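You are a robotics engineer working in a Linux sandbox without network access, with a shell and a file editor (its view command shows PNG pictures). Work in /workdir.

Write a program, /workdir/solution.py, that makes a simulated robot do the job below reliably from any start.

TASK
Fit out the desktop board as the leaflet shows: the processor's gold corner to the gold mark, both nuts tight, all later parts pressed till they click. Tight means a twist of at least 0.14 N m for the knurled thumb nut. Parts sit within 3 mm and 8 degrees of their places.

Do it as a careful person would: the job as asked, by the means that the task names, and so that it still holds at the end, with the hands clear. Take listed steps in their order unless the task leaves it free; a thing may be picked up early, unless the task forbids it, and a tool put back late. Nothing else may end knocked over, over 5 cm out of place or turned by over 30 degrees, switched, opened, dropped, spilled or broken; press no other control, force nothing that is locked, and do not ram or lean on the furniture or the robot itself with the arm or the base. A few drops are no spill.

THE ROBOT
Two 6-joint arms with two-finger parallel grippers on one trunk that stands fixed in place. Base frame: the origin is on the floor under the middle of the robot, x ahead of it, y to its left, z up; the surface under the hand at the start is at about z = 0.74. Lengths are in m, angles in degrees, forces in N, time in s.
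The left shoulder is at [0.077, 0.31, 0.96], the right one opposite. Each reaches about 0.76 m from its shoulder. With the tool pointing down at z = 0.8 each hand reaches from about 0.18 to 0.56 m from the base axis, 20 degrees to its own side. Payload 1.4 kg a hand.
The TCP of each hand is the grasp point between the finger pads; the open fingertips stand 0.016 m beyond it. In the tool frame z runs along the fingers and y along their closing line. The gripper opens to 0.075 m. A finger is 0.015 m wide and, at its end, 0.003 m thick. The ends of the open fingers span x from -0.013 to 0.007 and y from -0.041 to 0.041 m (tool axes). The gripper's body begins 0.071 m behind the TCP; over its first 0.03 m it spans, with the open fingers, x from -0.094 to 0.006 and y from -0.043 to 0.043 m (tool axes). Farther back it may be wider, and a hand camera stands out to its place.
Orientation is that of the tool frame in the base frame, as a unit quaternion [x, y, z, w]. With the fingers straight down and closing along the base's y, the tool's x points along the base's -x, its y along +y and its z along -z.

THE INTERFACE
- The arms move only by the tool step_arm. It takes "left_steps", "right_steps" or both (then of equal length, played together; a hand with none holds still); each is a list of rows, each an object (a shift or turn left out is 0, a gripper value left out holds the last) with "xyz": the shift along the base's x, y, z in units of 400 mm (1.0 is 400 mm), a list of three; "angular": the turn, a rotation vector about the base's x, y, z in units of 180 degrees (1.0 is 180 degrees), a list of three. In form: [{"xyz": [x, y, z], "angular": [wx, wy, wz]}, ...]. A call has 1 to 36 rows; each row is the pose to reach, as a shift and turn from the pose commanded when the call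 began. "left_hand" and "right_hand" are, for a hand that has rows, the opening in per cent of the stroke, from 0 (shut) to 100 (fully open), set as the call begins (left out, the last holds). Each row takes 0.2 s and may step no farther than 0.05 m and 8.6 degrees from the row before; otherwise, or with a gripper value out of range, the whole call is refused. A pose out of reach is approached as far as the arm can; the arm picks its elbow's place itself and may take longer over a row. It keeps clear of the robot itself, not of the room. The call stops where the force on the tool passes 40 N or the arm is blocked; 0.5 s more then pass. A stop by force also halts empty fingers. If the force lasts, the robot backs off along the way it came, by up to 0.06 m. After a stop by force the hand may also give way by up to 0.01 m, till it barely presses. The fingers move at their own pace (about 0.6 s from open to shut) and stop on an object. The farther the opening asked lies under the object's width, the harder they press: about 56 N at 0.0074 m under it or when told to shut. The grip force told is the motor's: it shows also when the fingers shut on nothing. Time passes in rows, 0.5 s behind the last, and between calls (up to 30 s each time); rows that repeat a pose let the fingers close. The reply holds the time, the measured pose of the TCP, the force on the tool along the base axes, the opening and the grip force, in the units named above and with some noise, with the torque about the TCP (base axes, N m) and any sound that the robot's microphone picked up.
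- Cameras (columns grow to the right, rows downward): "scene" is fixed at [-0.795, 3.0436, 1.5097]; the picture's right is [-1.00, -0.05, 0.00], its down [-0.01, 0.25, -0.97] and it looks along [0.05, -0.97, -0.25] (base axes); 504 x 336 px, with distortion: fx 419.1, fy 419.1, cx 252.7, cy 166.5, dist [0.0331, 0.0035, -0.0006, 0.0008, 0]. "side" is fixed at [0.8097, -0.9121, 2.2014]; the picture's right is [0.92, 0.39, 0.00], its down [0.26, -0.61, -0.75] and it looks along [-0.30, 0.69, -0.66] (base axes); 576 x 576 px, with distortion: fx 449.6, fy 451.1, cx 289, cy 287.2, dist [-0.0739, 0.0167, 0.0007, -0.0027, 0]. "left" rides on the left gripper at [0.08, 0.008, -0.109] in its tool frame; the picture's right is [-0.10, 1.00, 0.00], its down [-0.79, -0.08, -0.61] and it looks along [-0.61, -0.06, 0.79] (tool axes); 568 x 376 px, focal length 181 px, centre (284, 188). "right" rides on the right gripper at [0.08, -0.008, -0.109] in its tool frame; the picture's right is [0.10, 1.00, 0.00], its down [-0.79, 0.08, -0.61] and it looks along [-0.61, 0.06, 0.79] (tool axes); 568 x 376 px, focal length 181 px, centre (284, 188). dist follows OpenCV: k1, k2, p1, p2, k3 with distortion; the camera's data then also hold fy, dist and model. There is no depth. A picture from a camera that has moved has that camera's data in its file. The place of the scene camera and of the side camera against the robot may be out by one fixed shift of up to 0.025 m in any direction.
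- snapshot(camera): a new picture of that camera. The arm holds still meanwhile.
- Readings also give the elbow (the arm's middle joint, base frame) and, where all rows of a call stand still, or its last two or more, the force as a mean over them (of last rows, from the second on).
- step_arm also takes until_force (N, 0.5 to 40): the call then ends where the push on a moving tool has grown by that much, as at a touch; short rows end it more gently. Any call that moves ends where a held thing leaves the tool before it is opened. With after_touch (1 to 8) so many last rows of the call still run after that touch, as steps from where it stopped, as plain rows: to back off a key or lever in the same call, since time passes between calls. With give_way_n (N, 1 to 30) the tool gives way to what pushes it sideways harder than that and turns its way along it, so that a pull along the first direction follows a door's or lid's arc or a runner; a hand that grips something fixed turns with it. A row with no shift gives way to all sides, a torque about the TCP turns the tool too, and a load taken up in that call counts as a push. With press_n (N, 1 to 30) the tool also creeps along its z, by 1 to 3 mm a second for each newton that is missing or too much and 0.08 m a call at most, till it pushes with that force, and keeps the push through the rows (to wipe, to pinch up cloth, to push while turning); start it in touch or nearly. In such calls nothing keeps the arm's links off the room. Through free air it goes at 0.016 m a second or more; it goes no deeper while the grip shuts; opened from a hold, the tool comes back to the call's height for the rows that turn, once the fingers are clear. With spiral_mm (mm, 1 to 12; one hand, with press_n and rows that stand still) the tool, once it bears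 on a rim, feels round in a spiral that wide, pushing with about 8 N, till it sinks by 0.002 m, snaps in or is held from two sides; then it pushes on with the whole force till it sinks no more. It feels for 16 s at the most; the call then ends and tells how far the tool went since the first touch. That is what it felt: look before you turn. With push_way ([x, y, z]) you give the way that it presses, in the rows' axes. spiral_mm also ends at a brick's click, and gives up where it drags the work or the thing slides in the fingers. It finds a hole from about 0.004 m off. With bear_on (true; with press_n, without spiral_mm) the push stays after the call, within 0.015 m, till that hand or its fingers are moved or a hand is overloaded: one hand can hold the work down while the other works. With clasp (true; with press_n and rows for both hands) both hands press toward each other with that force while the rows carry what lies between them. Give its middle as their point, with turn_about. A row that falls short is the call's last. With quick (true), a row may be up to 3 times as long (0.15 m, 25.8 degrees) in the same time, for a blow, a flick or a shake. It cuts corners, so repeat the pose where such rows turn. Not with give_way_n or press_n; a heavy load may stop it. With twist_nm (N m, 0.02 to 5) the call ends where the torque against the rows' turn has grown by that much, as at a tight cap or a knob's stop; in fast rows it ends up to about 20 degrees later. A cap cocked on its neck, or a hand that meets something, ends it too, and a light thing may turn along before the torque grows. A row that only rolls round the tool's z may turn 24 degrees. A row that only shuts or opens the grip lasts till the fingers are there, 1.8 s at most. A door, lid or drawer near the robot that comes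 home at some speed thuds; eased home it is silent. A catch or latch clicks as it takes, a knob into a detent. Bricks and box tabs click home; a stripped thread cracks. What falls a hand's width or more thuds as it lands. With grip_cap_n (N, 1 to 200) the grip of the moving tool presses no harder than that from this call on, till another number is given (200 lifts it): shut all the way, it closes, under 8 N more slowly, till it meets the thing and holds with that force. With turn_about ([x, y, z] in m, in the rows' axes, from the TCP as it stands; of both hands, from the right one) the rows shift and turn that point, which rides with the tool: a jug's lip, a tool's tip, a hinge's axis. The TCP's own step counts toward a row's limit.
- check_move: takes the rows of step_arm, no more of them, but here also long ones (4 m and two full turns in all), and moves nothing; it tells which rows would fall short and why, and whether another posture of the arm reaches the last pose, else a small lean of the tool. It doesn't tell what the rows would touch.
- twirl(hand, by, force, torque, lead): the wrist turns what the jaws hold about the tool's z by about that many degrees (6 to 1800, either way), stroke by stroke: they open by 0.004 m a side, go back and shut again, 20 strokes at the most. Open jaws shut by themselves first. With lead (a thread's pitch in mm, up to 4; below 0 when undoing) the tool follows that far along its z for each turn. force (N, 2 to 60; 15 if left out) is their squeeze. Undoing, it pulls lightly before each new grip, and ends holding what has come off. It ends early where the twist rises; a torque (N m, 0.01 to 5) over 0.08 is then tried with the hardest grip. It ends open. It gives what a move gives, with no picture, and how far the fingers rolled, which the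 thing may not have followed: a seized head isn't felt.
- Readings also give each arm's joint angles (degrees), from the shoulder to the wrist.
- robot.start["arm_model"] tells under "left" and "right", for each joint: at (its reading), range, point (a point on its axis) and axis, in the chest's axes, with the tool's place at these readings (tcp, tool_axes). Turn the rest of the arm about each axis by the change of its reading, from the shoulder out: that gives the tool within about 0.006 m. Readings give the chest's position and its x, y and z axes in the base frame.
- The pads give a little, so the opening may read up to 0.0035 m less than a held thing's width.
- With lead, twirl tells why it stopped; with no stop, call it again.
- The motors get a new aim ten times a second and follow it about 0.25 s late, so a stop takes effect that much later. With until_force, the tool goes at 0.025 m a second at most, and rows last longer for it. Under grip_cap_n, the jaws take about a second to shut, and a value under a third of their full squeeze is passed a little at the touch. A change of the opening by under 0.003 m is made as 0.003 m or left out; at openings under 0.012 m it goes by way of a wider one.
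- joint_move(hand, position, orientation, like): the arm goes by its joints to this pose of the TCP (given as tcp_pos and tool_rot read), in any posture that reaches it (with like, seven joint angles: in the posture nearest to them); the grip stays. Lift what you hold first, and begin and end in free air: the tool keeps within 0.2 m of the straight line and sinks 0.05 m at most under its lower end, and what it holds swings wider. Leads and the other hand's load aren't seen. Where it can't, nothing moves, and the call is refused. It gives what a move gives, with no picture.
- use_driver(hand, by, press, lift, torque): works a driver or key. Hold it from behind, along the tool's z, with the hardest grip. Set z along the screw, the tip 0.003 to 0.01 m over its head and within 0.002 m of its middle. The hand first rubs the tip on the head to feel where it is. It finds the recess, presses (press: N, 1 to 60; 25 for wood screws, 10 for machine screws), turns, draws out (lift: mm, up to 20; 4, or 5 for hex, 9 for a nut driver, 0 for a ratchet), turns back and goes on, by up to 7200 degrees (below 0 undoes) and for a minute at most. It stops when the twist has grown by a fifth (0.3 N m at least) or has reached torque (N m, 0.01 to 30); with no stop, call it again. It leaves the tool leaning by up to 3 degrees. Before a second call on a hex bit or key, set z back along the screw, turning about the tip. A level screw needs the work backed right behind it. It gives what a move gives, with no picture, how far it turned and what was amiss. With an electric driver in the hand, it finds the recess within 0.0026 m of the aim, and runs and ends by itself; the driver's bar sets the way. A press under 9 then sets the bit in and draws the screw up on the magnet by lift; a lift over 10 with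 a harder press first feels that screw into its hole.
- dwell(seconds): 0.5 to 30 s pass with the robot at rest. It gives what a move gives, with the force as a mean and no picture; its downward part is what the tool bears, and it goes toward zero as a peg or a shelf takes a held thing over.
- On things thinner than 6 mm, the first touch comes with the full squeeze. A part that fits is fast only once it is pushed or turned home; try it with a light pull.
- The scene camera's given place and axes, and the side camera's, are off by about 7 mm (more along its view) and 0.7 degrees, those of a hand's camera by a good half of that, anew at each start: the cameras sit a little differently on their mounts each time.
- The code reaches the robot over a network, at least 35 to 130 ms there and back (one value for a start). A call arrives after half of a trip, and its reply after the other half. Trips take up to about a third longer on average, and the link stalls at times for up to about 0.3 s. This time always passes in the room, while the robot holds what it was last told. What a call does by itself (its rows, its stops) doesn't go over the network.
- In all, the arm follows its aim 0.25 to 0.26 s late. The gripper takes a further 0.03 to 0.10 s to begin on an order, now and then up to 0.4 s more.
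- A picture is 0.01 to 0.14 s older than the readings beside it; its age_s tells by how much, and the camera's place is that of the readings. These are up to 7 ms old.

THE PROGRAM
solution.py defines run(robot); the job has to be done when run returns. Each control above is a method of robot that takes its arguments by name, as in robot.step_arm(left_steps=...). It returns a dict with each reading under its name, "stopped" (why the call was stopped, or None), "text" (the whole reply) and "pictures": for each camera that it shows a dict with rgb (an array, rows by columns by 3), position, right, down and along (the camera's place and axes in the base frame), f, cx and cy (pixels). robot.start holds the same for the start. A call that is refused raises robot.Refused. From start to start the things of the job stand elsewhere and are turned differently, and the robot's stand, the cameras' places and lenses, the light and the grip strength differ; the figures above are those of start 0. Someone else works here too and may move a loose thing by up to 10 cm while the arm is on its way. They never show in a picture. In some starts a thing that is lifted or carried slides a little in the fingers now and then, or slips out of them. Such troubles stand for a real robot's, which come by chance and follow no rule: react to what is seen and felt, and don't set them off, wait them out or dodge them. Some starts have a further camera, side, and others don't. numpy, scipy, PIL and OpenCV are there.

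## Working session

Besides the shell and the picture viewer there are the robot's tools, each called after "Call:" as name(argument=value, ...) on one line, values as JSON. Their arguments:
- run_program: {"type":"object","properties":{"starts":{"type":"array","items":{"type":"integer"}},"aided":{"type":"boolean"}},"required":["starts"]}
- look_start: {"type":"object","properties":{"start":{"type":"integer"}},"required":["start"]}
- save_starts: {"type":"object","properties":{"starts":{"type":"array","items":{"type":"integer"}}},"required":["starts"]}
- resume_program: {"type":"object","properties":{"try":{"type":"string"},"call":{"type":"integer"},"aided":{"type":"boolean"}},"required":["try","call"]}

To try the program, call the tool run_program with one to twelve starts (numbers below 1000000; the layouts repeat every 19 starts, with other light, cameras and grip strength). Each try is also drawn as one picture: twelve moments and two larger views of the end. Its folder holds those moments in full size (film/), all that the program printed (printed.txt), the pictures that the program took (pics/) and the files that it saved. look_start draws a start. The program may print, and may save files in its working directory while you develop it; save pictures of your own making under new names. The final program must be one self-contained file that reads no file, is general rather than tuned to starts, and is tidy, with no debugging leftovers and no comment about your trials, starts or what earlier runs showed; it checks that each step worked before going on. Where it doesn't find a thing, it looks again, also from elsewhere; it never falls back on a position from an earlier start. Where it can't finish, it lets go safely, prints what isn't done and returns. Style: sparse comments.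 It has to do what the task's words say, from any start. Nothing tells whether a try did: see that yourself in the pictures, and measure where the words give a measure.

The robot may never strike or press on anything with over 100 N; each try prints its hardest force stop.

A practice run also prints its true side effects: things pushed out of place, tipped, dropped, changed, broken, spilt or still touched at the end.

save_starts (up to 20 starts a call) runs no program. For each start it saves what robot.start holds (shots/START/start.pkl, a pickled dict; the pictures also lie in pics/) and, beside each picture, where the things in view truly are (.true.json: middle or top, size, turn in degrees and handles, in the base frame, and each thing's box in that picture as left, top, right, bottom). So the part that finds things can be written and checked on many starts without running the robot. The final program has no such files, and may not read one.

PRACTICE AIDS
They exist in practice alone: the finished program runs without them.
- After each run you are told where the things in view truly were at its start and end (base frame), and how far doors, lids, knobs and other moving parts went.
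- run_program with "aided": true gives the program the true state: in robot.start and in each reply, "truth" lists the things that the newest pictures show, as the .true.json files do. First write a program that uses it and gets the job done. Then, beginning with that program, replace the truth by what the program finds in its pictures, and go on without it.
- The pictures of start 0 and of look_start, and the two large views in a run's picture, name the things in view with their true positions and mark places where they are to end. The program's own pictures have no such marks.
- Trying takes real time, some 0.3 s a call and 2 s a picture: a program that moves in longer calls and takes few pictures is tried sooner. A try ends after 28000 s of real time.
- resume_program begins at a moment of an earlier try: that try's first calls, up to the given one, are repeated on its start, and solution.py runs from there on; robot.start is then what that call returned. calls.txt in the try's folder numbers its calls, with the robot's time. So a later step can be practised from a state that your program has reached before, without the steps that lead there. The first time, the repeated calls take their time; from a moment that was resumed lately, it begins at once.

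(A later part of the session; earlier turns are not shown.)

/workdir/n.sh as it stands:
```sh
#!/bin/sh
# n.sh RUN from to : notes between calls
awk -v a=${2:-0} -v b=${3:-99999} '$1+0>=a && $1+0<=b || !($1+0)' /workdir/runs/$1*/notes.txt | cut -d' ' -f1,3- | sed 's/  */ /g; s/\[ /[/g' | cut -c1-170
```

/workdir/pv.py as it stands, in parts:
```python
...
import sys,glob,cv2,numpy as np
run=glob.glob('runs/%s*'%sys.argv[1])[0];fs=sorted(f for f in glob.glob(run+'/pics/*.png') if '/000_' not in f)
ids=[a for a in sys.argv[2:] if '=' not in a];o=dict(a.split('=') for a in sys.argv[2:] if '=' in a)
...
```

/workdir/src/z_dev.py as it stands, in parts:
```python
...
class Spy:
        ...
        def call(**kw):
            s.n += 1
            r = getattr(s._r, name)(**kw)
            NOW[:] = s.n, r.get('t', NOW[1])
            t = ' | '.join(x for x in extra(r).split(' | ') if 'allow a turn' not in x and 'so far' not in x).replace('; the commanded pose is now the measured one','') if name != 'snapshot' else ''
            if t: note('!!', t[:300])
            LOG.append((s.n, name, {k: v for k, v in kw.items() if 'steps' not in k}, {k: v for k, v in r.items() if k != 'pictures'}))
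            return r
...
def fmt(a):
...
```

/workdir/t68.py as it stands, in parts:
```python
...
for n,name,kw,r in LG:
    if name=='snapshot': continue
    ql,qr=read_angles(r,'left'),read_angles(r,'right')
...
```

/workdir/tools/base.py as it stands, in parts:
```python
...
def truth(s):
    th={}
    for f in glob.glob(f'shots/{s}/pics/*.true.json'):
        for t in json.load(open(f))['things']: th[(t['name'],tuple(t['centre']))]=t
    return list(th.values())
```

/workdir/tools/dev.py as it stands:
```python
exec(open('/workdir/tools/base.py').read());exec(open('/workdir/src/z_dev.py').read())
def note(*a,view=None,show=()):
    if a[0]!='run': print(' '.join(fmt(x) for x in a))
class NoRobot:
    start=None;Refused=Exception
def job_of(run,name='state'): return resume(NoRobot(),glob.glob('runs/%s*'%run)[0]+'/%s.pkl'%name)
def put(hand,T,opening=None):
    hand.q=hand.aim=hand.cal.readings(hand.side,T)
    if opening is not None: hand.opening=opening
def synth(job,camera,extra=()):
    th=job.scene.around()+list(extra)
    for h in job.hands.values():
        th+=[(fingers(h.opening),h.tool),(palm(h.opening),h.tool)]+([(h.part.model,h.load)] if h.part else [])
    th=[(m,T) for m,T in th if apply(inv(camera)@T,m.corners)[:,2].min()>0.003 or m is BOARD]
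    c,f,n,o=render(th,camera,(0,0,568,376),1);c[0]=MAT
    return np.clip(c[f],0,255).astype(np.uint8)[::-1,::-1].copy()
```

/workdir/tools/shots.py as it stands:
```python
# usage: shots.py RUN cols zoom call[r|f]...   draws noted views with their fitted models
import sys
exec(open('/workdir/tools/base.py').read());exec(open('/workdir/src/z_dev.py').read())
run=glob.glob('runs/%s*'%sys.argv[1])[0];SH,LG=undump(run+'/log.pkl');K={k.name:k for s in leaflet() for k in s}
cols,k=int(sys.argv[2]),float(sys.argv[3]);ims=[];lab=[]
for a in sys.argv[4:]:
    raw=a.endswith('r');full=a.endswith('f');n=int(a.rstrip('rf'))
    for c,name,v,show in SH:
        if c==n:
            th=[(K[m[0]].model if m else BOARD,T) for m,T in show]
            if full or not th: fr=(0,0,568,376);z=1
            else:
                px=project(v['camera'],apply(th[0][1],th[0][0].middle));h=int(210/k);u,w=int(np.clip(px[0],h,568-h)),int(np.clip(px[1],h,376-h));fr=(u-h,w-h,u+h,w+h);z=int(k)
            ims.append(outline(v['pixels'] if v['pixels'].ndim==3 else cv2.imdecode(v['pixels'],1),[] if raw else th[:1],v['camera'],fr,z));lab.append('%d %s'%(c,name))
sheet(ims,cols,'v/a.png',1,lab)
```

```bash
cd /workdir && ./n.sh 032 656 725 | grep -v ' board ' | cut -c1-160; ./n.sh 032 849 905 | grep -v ' board ' | cut -c1-160; grep -i -A30 'side effects\|pushed\|moved' runs/032*/printed.txt | head -20
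```

```text
656 saved after_long_heat_sink1 cpu 138
656 ===== clock cell 0
660 gone security module [0.51 0.18 0.75]
660 examine clock cell ((0.21 13.13 1)) at[535 183 744] z[0. -0. 1.] y[-0.01 1. 0. ]
663 examine clock cell ((0.11 4.95 1)) at[538 183 744] z[0. 0. 1.] y[0.01 1. -0. ]
663 refind at[463 382 740] z[0. 0. 1.] y[-0.96 -0.29 0. ]
666 examine clock cell ((0.27 26 0.30) (0.27 26 0.30) (0.27 25 0.30) (0.26 25 0.30)) at[456 389 741] z[-0.85 -0.53 0. ] y[-0.53 0.85 0. ]
669 examine clock cell ((0.60 25 0.42) (0.47 18.87 0.37) (0.46 20 0.37) (0.44 19.64 0.37)) at[460 376 740] z[-0. -0.01 1. ] y[-0.99 0.15 -0. ]
669 pick clock cell left 0.85 at[454 376 764] z[0.42 -0.06 -0.9 ] y[0.15 0.99 0.01] 3.2mm 19.2mm 15.5mm False
672 again 0.52 14.03 [-0.7 -0.1 -0.1 -0.1 -0. 0. ]
673 arrive [2.2 -0.9 -4.6]mm
675 again 0.59 15.31 [2.1 -0.7 0.4 0. 0.1 0.2]
676 arrive [1.8 -0.6 -3.6]mm
678 again 0.56 9.77 [1. -0. 0.2 0.1 0. 0.1]
679 arrive [0.2 -0. -2.7]mm
681 again 0.55 15.85 [-1.6 -1.3 -0.2 -0.1 0. 0.4]
682 arrive [-1.2 -0.6 -2.2]mm
684 again 0.70 13.94 [-0.9 0.7 -0.2 0. -0. -0.2]
685 arrive [-1.5 0.2 -2.4]mm
687 again 0.69 15.71 [-1. 0.5 -0.2 -0.1 -0. -0. ]
688 arrive [-0. 0. -3.2]mm
690 again 0.44 17.22 [-0.6 -1.2 -0.1 -0. 0. 0.2]
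691 arrive [-0.4 -0.6 -2.7]mm
692 shut 0.00 [3.2]mm 35
697 examine clock cell ((0.27 25 0.31) (0.26 25 0.31) (0.25 23 0.31) (0.24 23 0.31)) at[449 394 741] z[0.39 -0.92 -0. ] y[-0.92 -0.39 0. ]
700 examine clock cell ((0.52 21 0.46) (0.44 18.07 0.31) (0.44 18.01 0.31) (0.43 17.99 0.31)) at[451 374 740] z[0. -0. 1.] y[-0.98 0.21 0. ]
700 pick clock cell left 0.85 at[445 375 764] z[0.41 -0.08 -0.91] y[0.21 0.98 0. ] 3.2mm 19.2mm 15.5mm False
703 again 0.73 26 [-2.4 0.2 -0.5 -0. -0.1 -0.2]
704 arrive [0. -0.3 -4.3]mm
706 again 0.66 27 [-0.4 -0.6 -0. 0.1 0. -0.2]
707 arrive [0.3 -0.4 -4.1]mm
709 again 0.60 27 [0.2 0.2 0. 0. 0.1 -0.4]
710 arrive [-2. -0.5 -1.3]mm
712 again 0.45 17.73 [0.4 1.1 0.1 -0.2 0. 0.7]
713 arrive [1.6 -0.5 -4.1]mm
715 again 0.48 21 [0.7 -1.5 0.2 -0.1 0. 0.2]
716 arrive [-1.9 0.1 -1.2]mm
717 shut 8.8mm [3.2]mm 50
722 examine clock cell ((0.25 24 0.41) (0.24 22 0.41) (0.23 21 0.41) (0.21 19.86 0.41)) at[434 385 742] z[1. 0.01 0. ] y[0.01 -1. -0. ]
725 examine clock cell ((0.57 22 0.35) (0.56 23 0.35) (0.56 21 0.35) (0.49 21 0.46)) at[445 383 741] z[-0.92 -0.39 0.01] y[-0.39 0.92 -0. ]
725 STUCK there is no way to get the clock cell to its place
725 EXC Stuck('there is no way to get the clock cell to its place')
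725 saved after_clock_cell cpu 148
725 ===== stick drive 0
849 saved after_drive_heat_sink cpu 167
849 ===== memory stick 0
852 examine memory stick ((0.18 69 1)) at[386 303 745] z[0. 0. 1.] y[-0.04 1. -0. ]
854 examine memory stick ((0.35 152 1)) at[388 304 745] z[0. 0.01 1. ] y[0.04 1. -0.01]
854 refind at[374 297 748] z[-0.2 -0.98 0. ] y[0. 0. 1.]
856 examine memory stick ((0.49 215 0.70) (0.29 85 0.55) (0.13 56 0.50)) at[374 299 755] z[-0.2 -0.96 -0.18] y[0.02 -0.19 0.98]
856 pick memory stick left 6.84 at[366 281 763] z[0.24 0.13 -0.96] y[0.2 0.96 0.18] 34.0mm 42.0mm 24.0mm True
858 again 0.49 209 [0.6 -1.7 -1.2 -0.5 0.1 0.1]
859 arrive [-4.8 4.7 -13.4]mm
861 again 0.39 168 [1.7 1.4 -0.8 -0.4 0.4 0.3]
862 arrive [0.2 2.6 -14.1]mm
864 again 0.40 173 [-0. -0.2 -0.8 -0.3 0. 0. ]
865 arrive [3.5 2.2 -15.3]mm
867 again 0.45 194 [-0. -1.4 -0.7 -0.8 -0.6 -0.3]
868 arrive [4.3 2.6 -15.4]mm
870 again 0.45 196 [1. 0.2 -1.2 -0.8 0.2 0.1]
871 arrive [5.6 2.1 -16.3]mm
873 again 0.46 202 [0.5 -0.3 -1.3 -0.8 0.1 0. ]
874 arrive [1.8 0.9 -16. ]mm
876 again 0.38 152 [0.3 1.9 -0.2 -0.4 -0.5 0.3]
877 arrive [2.2 3. -16. ]mm
878 shut 0.00 [34.]mm 39
883 examine memory stick ((0.61 267 0.69) (0.52 227 0.65) (0.51 223 0.53) (0.34 148 0.51)) at[377 300 756] z[-0.18 -0.97 -0.17] y[-0.01 -0.17 0.98]
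883 pick memory stick left 6.33 at[377 281 764] z[-0.33 0.22 -0.92] y[0.18 0.97 0.17] 34.0mm 42.0mm 24.0mm True
885 again 0.67 260 [-2.1 -1. 0.6 -0.3 -0.3 -0.1]
886 arrive [3.3 6.1 -11.7]mm
888 again 0.65 282 [0. -0.2 0.2 0. 0.1 0.2]
889 arrive [4.4 2.2 -2.4]mm
891 again 0.69 302 [0.1 1.6 0.1 -0.1 0.2 0.3]
892 arrive [2.5 1.5 -2.8]mm
894 again 0.65 284 [0.2 0.1 -0.1 -0. 0.3 0. ]
895 arrive [3.3 0.7 -0.8]mm
897 again 0.68 295 [0.4 -0.2 0.1 -0.1 0.1 0. ]
898 arrive [2.6 0.3 -1.3]mm
900 again 0.69 302 [-0. 0.6 -0.1 -0.1 -0.2 -0.1]
901 arrive [1.6 0.5 -1.3]mm
902 shut 32.8mm [34.]mm 50
904 in hand ((0.75 288)) [0.1 -0.3 2.1 -0.2 -0.8 0.5]
904 next [inf] 2.0mm 3.91 True
```

View /workdir/runs/032_start4/film.png

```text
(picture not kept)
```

```bash
cd /workdir && python3 tools/shots.py 032 3 3 660 663 660f 852 854 852f && python3 - <<'E'
exec(open('/workdir/tools/dev.py').read())
job=job_of('032','after_survey')
for m,T in job.scene.pads: print(fmt(T))
for p in job.scene.parts: print(p.kind.name,p.state,p.T is not None and fmt(p.middle*1e3),round(p.trust,2))
for t in truth(4): print(t['name'],t['centre'],t.get('turn'))
E
```

```text
at[464 262 739] z[0. 0. 1.] y[ 0.01  1.   -0.  ]
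at[ 364 -332  744] z[-0. -0.  1.] y[0.01 1.   0.  ]
processor home [ 328.12 -265.19  760.15] 0
socket frame home [ 334.13 -392.24  760.57] 0
cooler loose [ 516.13 -297.13  756.75] 0.9
thumb nut loose [361.   -85.   752.02] 0.67
thumb nut loose [ 429.   -183.    752.02] 0.54
fan loose [ 605.  -365.   747.5] 0.73
square heat sink loose [495.33 353.67 751.49] 0.87
long heat sink loose [291.48 263.78 747.  ] 0.86
long heat sink loose [ 635.04 -232.78  747.  ] 0.82
clock cell home [539.37 182.43 753.84] 0
stick drive home [ 407.   -281.3   758.44] 0
drive heat sink home [ 410.13 -391.83  762.12] 0
memory stick home [388.87 296.56 761.99] 0
memory stick home [389.28 343.05 761.98] 0
security module loose [509.13 183.64 747.99] 0.76
buzzer loose [ 314.97 -113.99  745.97] 0.56
start button loose [328.59 -30.1  746.25] 0.83
wireless module loose [339.24  34.06 744.5 ] 0.9
network card loose [319.96 141.19 748.  ] 0.79
video card home [600.93 260.8  782.27] 0
desktop processor [0.328, -0.268, 0.756] None
socket frame [0.334, -0.395, 0.757] None
finned cooler [0.517, -0.298, 0.757] None
knurled thumb nut [0.361, -0.086, 0.752] None
knurled thumb nut [0.429, -0.184, 0.752] None
cooler fan [0.607, -0.365, 0.747] None
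red memory stick [0.388, 0.341, 0.763] None
red memory stick [0.388, 0.295, 0.763] None
stick drive [0.408, -0.284, 0.755] None
drive heat sink [0.41, -0.394, 0.758] None
long heat sink [0.634, -0.234, 0.747] None
long heat sink [0.29, 0.264, 0.75] None
square heat sink [0.497, 0.352, 0.752] None
clock cell [0.542, 0.179, 0.755] None
twin fan video card [0.601, 0.261, 0.781] None
fast network card [0.321, 0.142, 0.745] None
```

View /workdir/v/a.png

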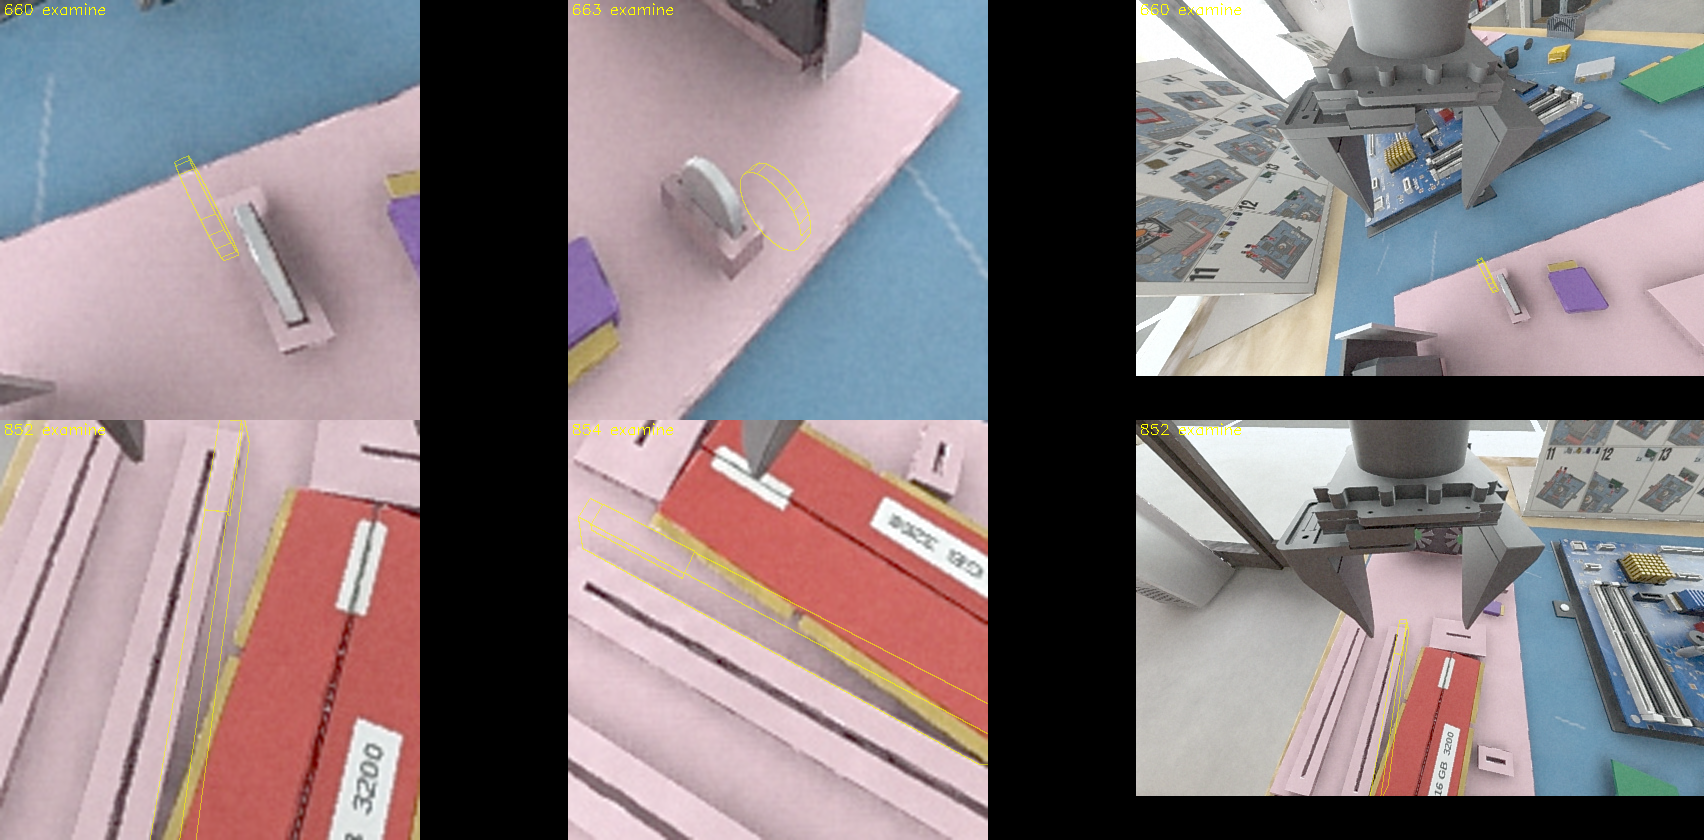

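```bash
cd /workdir && cat > tools/pics.py <<'E'
# usage: pics.py RUN cols call...  : the program's own pictures at or just before these calls
import sys,glob,cv2,numpy as np
run=glob.glob('/workdir/runs/%s*'%sys.argv[1])[0];cols=int(sys.argv[2])
snap=[int(l.split()[0]) for l in open(run+'/calls.txt') if 'snapshot' in l]
F=sorted([f for f in glob.glob(run+'/pics/*.png') if '/000_' not in f],key=lambda f:int(f.split('/')[-1].split('_')[0]))
ims=[]
for a in sys.argv[3:]:
    side={'l':'left','r':'right'}.get(a[-1],'');n=int(a.rstrip('lr'))
    c,f=[(c,f) for c,f in zip(snap,F) if c<=n and side in f.split('/')[-1]][-1]
    im=(255*(cv2.imread(f)[::-1,::-1]/255.)**.7).astype(np.uint8).copy();cv2.putText(im,'%d %s'%(c,f.split('_')[-1][0]),(3,14),0,.5,(0,255,255),1);ims.append(im)
while len(ims)%cols: ims.append(ims[0]*0)
cv2.imwrite('/workdir/v/a.png',np.vstack([np.hstack(ims[i:i+cols]) for i in range(0,len(ims),cols)]))
E
python3 tools/pics.py 032 3 30l 340l 343l 375l 378l 386l; ./n.sh 032 330 400 | grep -v ' board ' | cut -c1-150
```

```text
332 in hand ((0.61 478) (0.51 329)) [-5.1 0.5 6.8 0.7 -4.1 1.5]
332 in hand ((0.61 478) (0.51 329)) [-5.1 0.5 6.8 0.7 -4.1 1.5]
332 peck [0. 0. 0.]mm 9.0mm [1.3 0.6 6.1 5.3 1. -1.6] [-0.8 -0.2 9.1]
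337 sits 0.63 [2.5 3.9 -3.6 1. 0.4 -9.4]
337 sits 0.63 [2.5 3.9 -3.6 1. 0.4 -9.4]
337 EXC Stuck('the cooler does not stay in its place')
337 saved after_cooler cpu 95
337 ===== square heat sink 0
340 examine square heat sink ((0.90 392 0.89) (0.44 191 0.65) (0.39 113 0.67) (0.36 136 0.67)) at[496 354 745] z[0.01 0. 1. ] y[0.23 0.97 -0. ]
340 pick square heat sink left 0.75 at[490 356 765] z[0.48 -0.12 -0.87] y[0.23 0.97 -0. ] 36.0mm 52.0mm 13.0mm False
343 again 0.85 371 [-0.5 -0.9 0.5 0.1 1.3 0.2]
344 arrive [1.5 0.8 -0.6]mm
346 again 0.91 395 [0.3 -0.6 0.2 0.1 -1.1 -0.2]
347 arrive [0.8 -0.6 -0.7]mm
348 shut 35.0mm [36.]mm 50
350 in hand ((0.85 371)) [-2. 0.2 1.1 -0.2 -1.3 -0.2]
350 next [0.11] 0 0.11 False
351 watch at[604 -96 822] z[0.4 0.68 -0.62] y[-0.79 0.59 0.15]
355 in hand ((0.79 448)) [-0.1 0.2 -0.3 -0.4 1.4 0.2]
355 in hand ((0.79 448)) [-0.1 0.2 -0.3 -0.4 1.4 0.2]
356 line up [-0.6 -0.2]mm 4.6mm
358 in hand ((0.64 382) (0.63 336)) [0.8 -0.1 0.5 -0.1 0.5 0.2]
358 in hand ((0.64 382) (0.63 336)) [0.8 -0.1 0.5 -0.1 0.5 0.2]
358 line up [-2.3 -0.7]mm 3.8mm
359 line up [-1.2 0.7]mm 2.4mm
360 line up [-0.9 -0.2]mm 5.1mm
362 in hand ((0.64 388) (0.65 358)) [0. -0.1 0.1 -0.2 -1. 0.1]
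362 in hand ((0.64 388) (0.65 358)) [0. -0.1 0.1 -0.2 -1. 0.1]
362 line up [-0.5 0.3]mm 6.0mm
367 in hand ((0.75 421)) [1.1 -0.1 -0.5 0.3 2.3 0.4]
367 in hand ((0.75 421)) [1.1 -0.1 -0.5 0.3 2.3 0.4]
367 peck [0. 0. 0.]mm -0.8mm [-2.8 -0. 0.5 0.2 2.8 -0.3] [-9.4 5.8 11.9]
368 !! heard: snap
368 push 16 [-3.9 2.9 19.5] 1
371 saved after_square_heat_sink cpu 101
371 ===== long heat sink 0
375 examine long heat sink ((0.91 397 0.86) (0.66 142 0.70) (0.36 128 0.68) (0.28 120 0.85)) at[300 268 747] z[-0.99 -0.13 -0.02] y[-0.13 0.99 0.01]
375 pick long heat sink left 3.53 at[287 267 758] z[0.02 0.02 -1. ] y[-0.13 0.99 0.01] 56.0mm 72.0mm 13.8mm True
378 again 0.85 367 [3. -3.2 0.3 0. -0. 0.7]
379 arrive [2.8 0.3 -0.5]mm
381 again 0.61 267 [1.8 0.8 -1.8 0.5 -0.4 -0.4]
382 arrive [0.2 -0.4 -0.3]mm
383 shut 55.4mm [56.]mm 50
385 in hand ((0.40 172) (0.40 175)) [-0.3 0.4 -1.6 0.1 1. -0.1]
385 next [inf] 2.0mm 3.15 True
387 in hand ((0.55 241) (0.52 226)) [1.8 -0. -5. 0.2 0.3 -0. ]
387 hand over left at[310 -81 893] z[-0.5 -0.6 -0.63] y[-0.62 0.75 -0.22] at[299 -89 898] z[0.6 0.28 -0.75] y[-0.5 -0.6 -0.63] 14.0mm 20.0mm [10.9]mm
389 again 0.87 276 [2.3 -1.3 -2.6 -0.6 -2.1 -0.3]
390 arrive [0.9 -0.1 -0.8]mm
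391 shut 13.6mm [14.]mm 50
395 in hand ((0.79 314)) [-1.4 0.3 -1.8 0.4 -1.1 0.3]
395 next [0.3]mm 0 0.3mm False
396 watch at[268 -38 829] z[0.4 -0.57 -0.72] y[0.87 0.49 0.09]
397 !! left hand out of reach, approached as far as the arm can: row 18 (row 18: the arm would meet the robot's body; short by 0.023 m and 6.0 degrees
400 in hand ((0.81 402)) [1.2 0.2 -4.4 0.2 0.7 -0.3]
400 in hand ((0.81 402)) [1.2 0.2 -4.4 0.2 0.7 -0.3]
```

View /workdir/v/a.png

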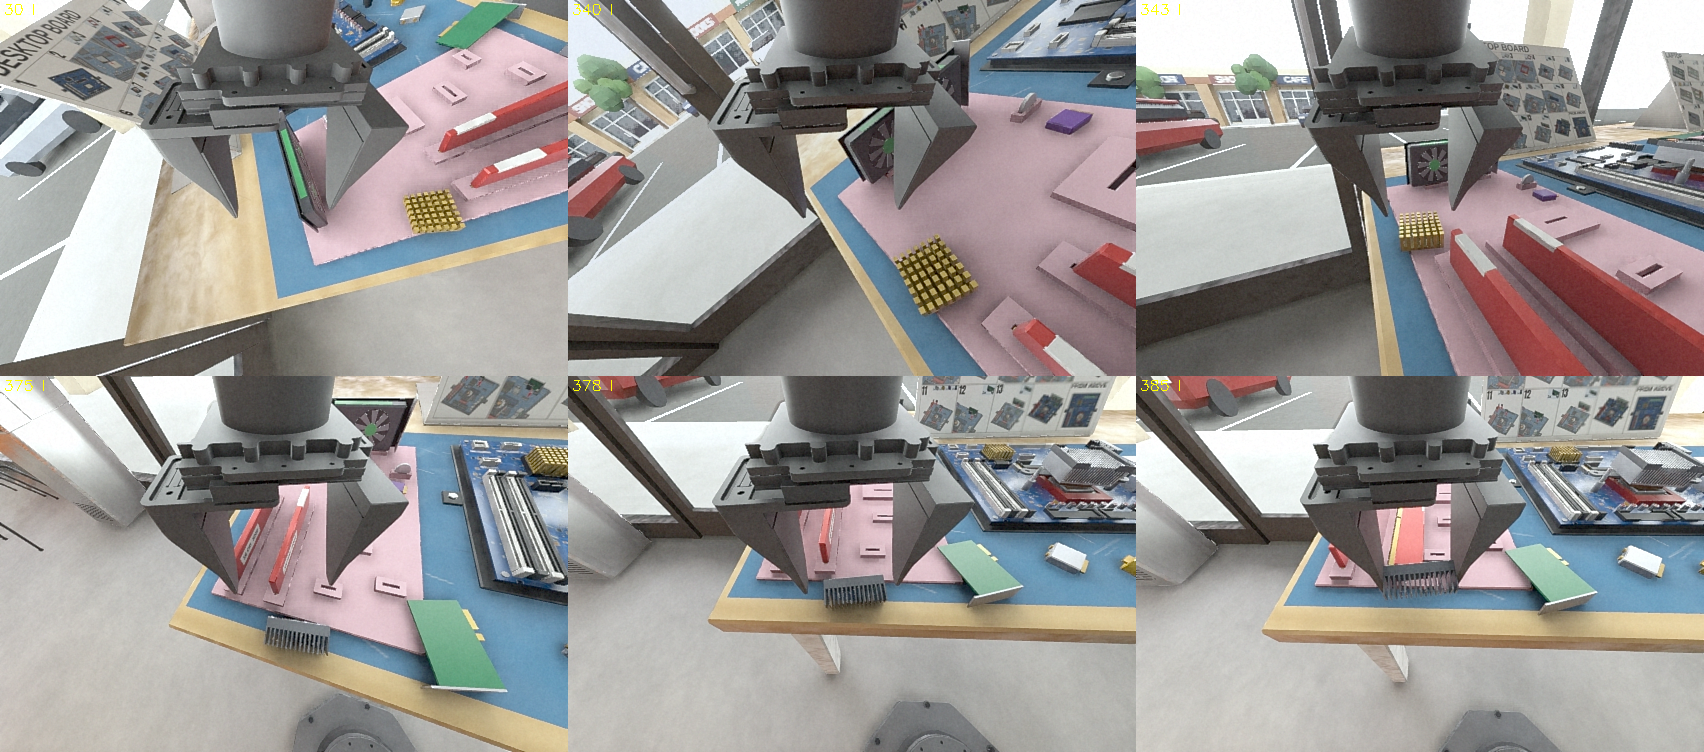

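```bash
cd /workdir && ./n.sh 032 640 700 | grep ' board ' | cut -c1-150 | head; ./n.sh 032 845 870 | grep ' board ' | cut -c1-150 | head -3; tail -c 1500 runs/032*/printed.txt; python3 tools/pics.py 032 3 385l 388l 600l 660l 663l 852l
```

```text
641 board 0.81 354 [0.2 0.6 -0.5 -0.4 0.2 0.3]
644 board 0.77 336 [0.1 0.5 -0.5 -0.4 0.1 0.3]
647 board 0.84 367 [0.2 0.2 -0.7 -0.4 0.1 0.2]
652 board 0.81 350 [-1.3 0.4 -2.2 -0.1 0.3 0. ]
660 board 0.82 355 [-2.5 -2.1 -0.7 -0.1 0. -0.2]
663 board 0.63 275 [-1.6 -1.9 -0.3 -0.1 0.3 -0.2]
666 board 0.00 0 [0. 0. 0. 0. 0. 0.]
669 board 0.00 0 [0. 0. 0. 0. 0. 0.]
672 board 0.76 331 [1.8 3.1 -1.7 0.1 0.1 0.3]
675 board 0.79 343 [-0.3 1.1 -1.9 0.2 0.2 0.1]
852 board 0.83 362 [-1.1 -0.7 -0.7 0.1 0.1 -0. ]
854 board 0.00 0 [0. 0. 0. 0. 0. 0.]
856 board 0.78 338 [-2.6 0.4 -0.8 -0. 0.2 -0.2]
solution.py:1217: RuntimeWarning: invalid value encountered in arccos
  return norm(apply(A, self.model.middle) - apply(B, self.model.middle)), np.arccos(min(cosine, 1))
```

View /workdir/v/a.png

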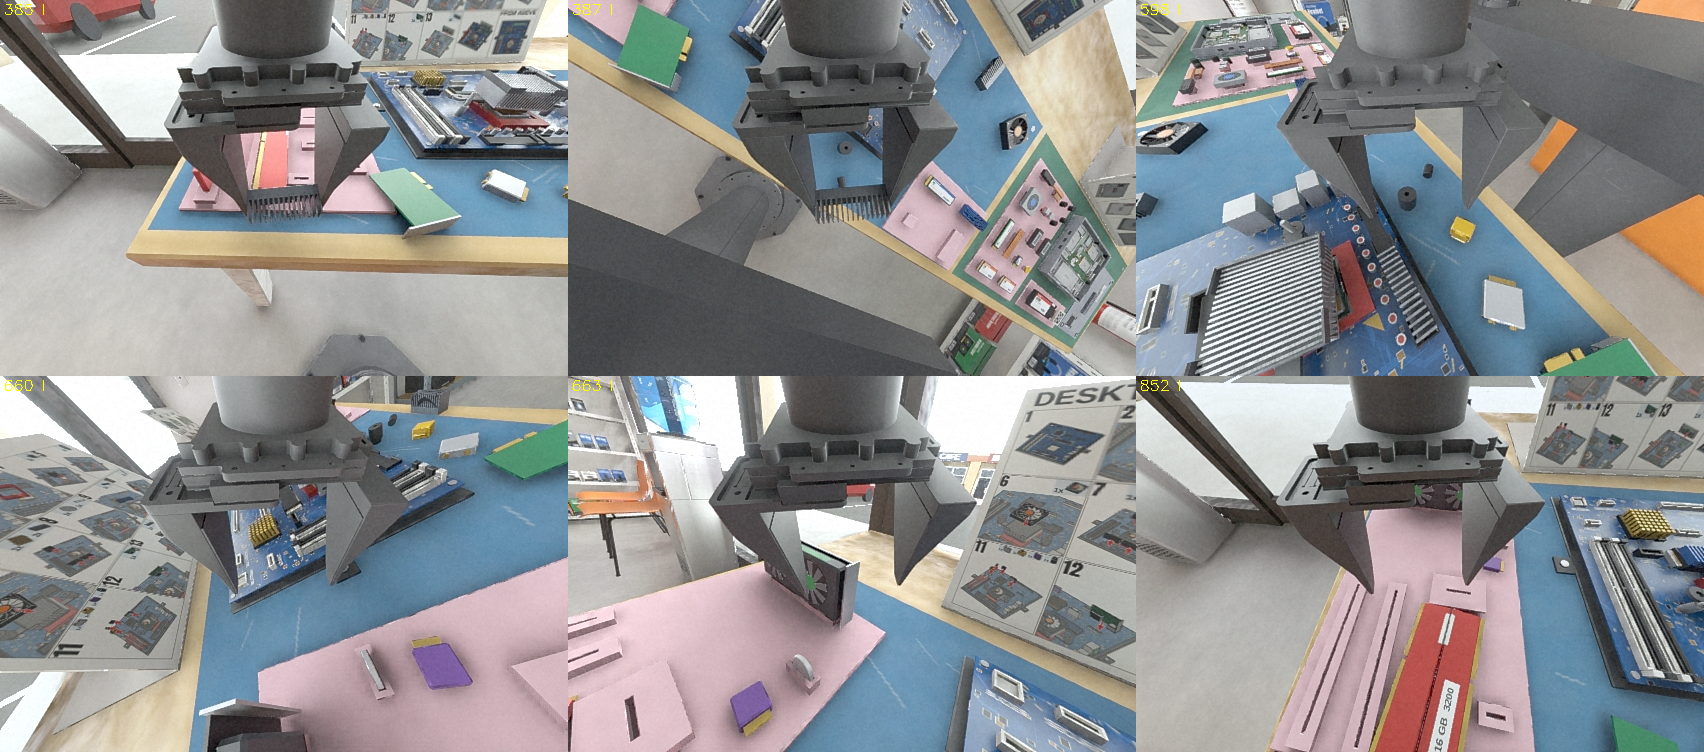

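```bash
cd /workdir && python3 tools/pics.py 032 2 385l 669l 854l 883l && python3 -c "
import cv2
im=cv2.imread('v/a.png');cv2.imwrite('v/a.png',cv2.resize(im,None,fx=1.5,fy=1.5,interpolation=cv2.INTER_CUBIC))"
```

```text
(no output)
```

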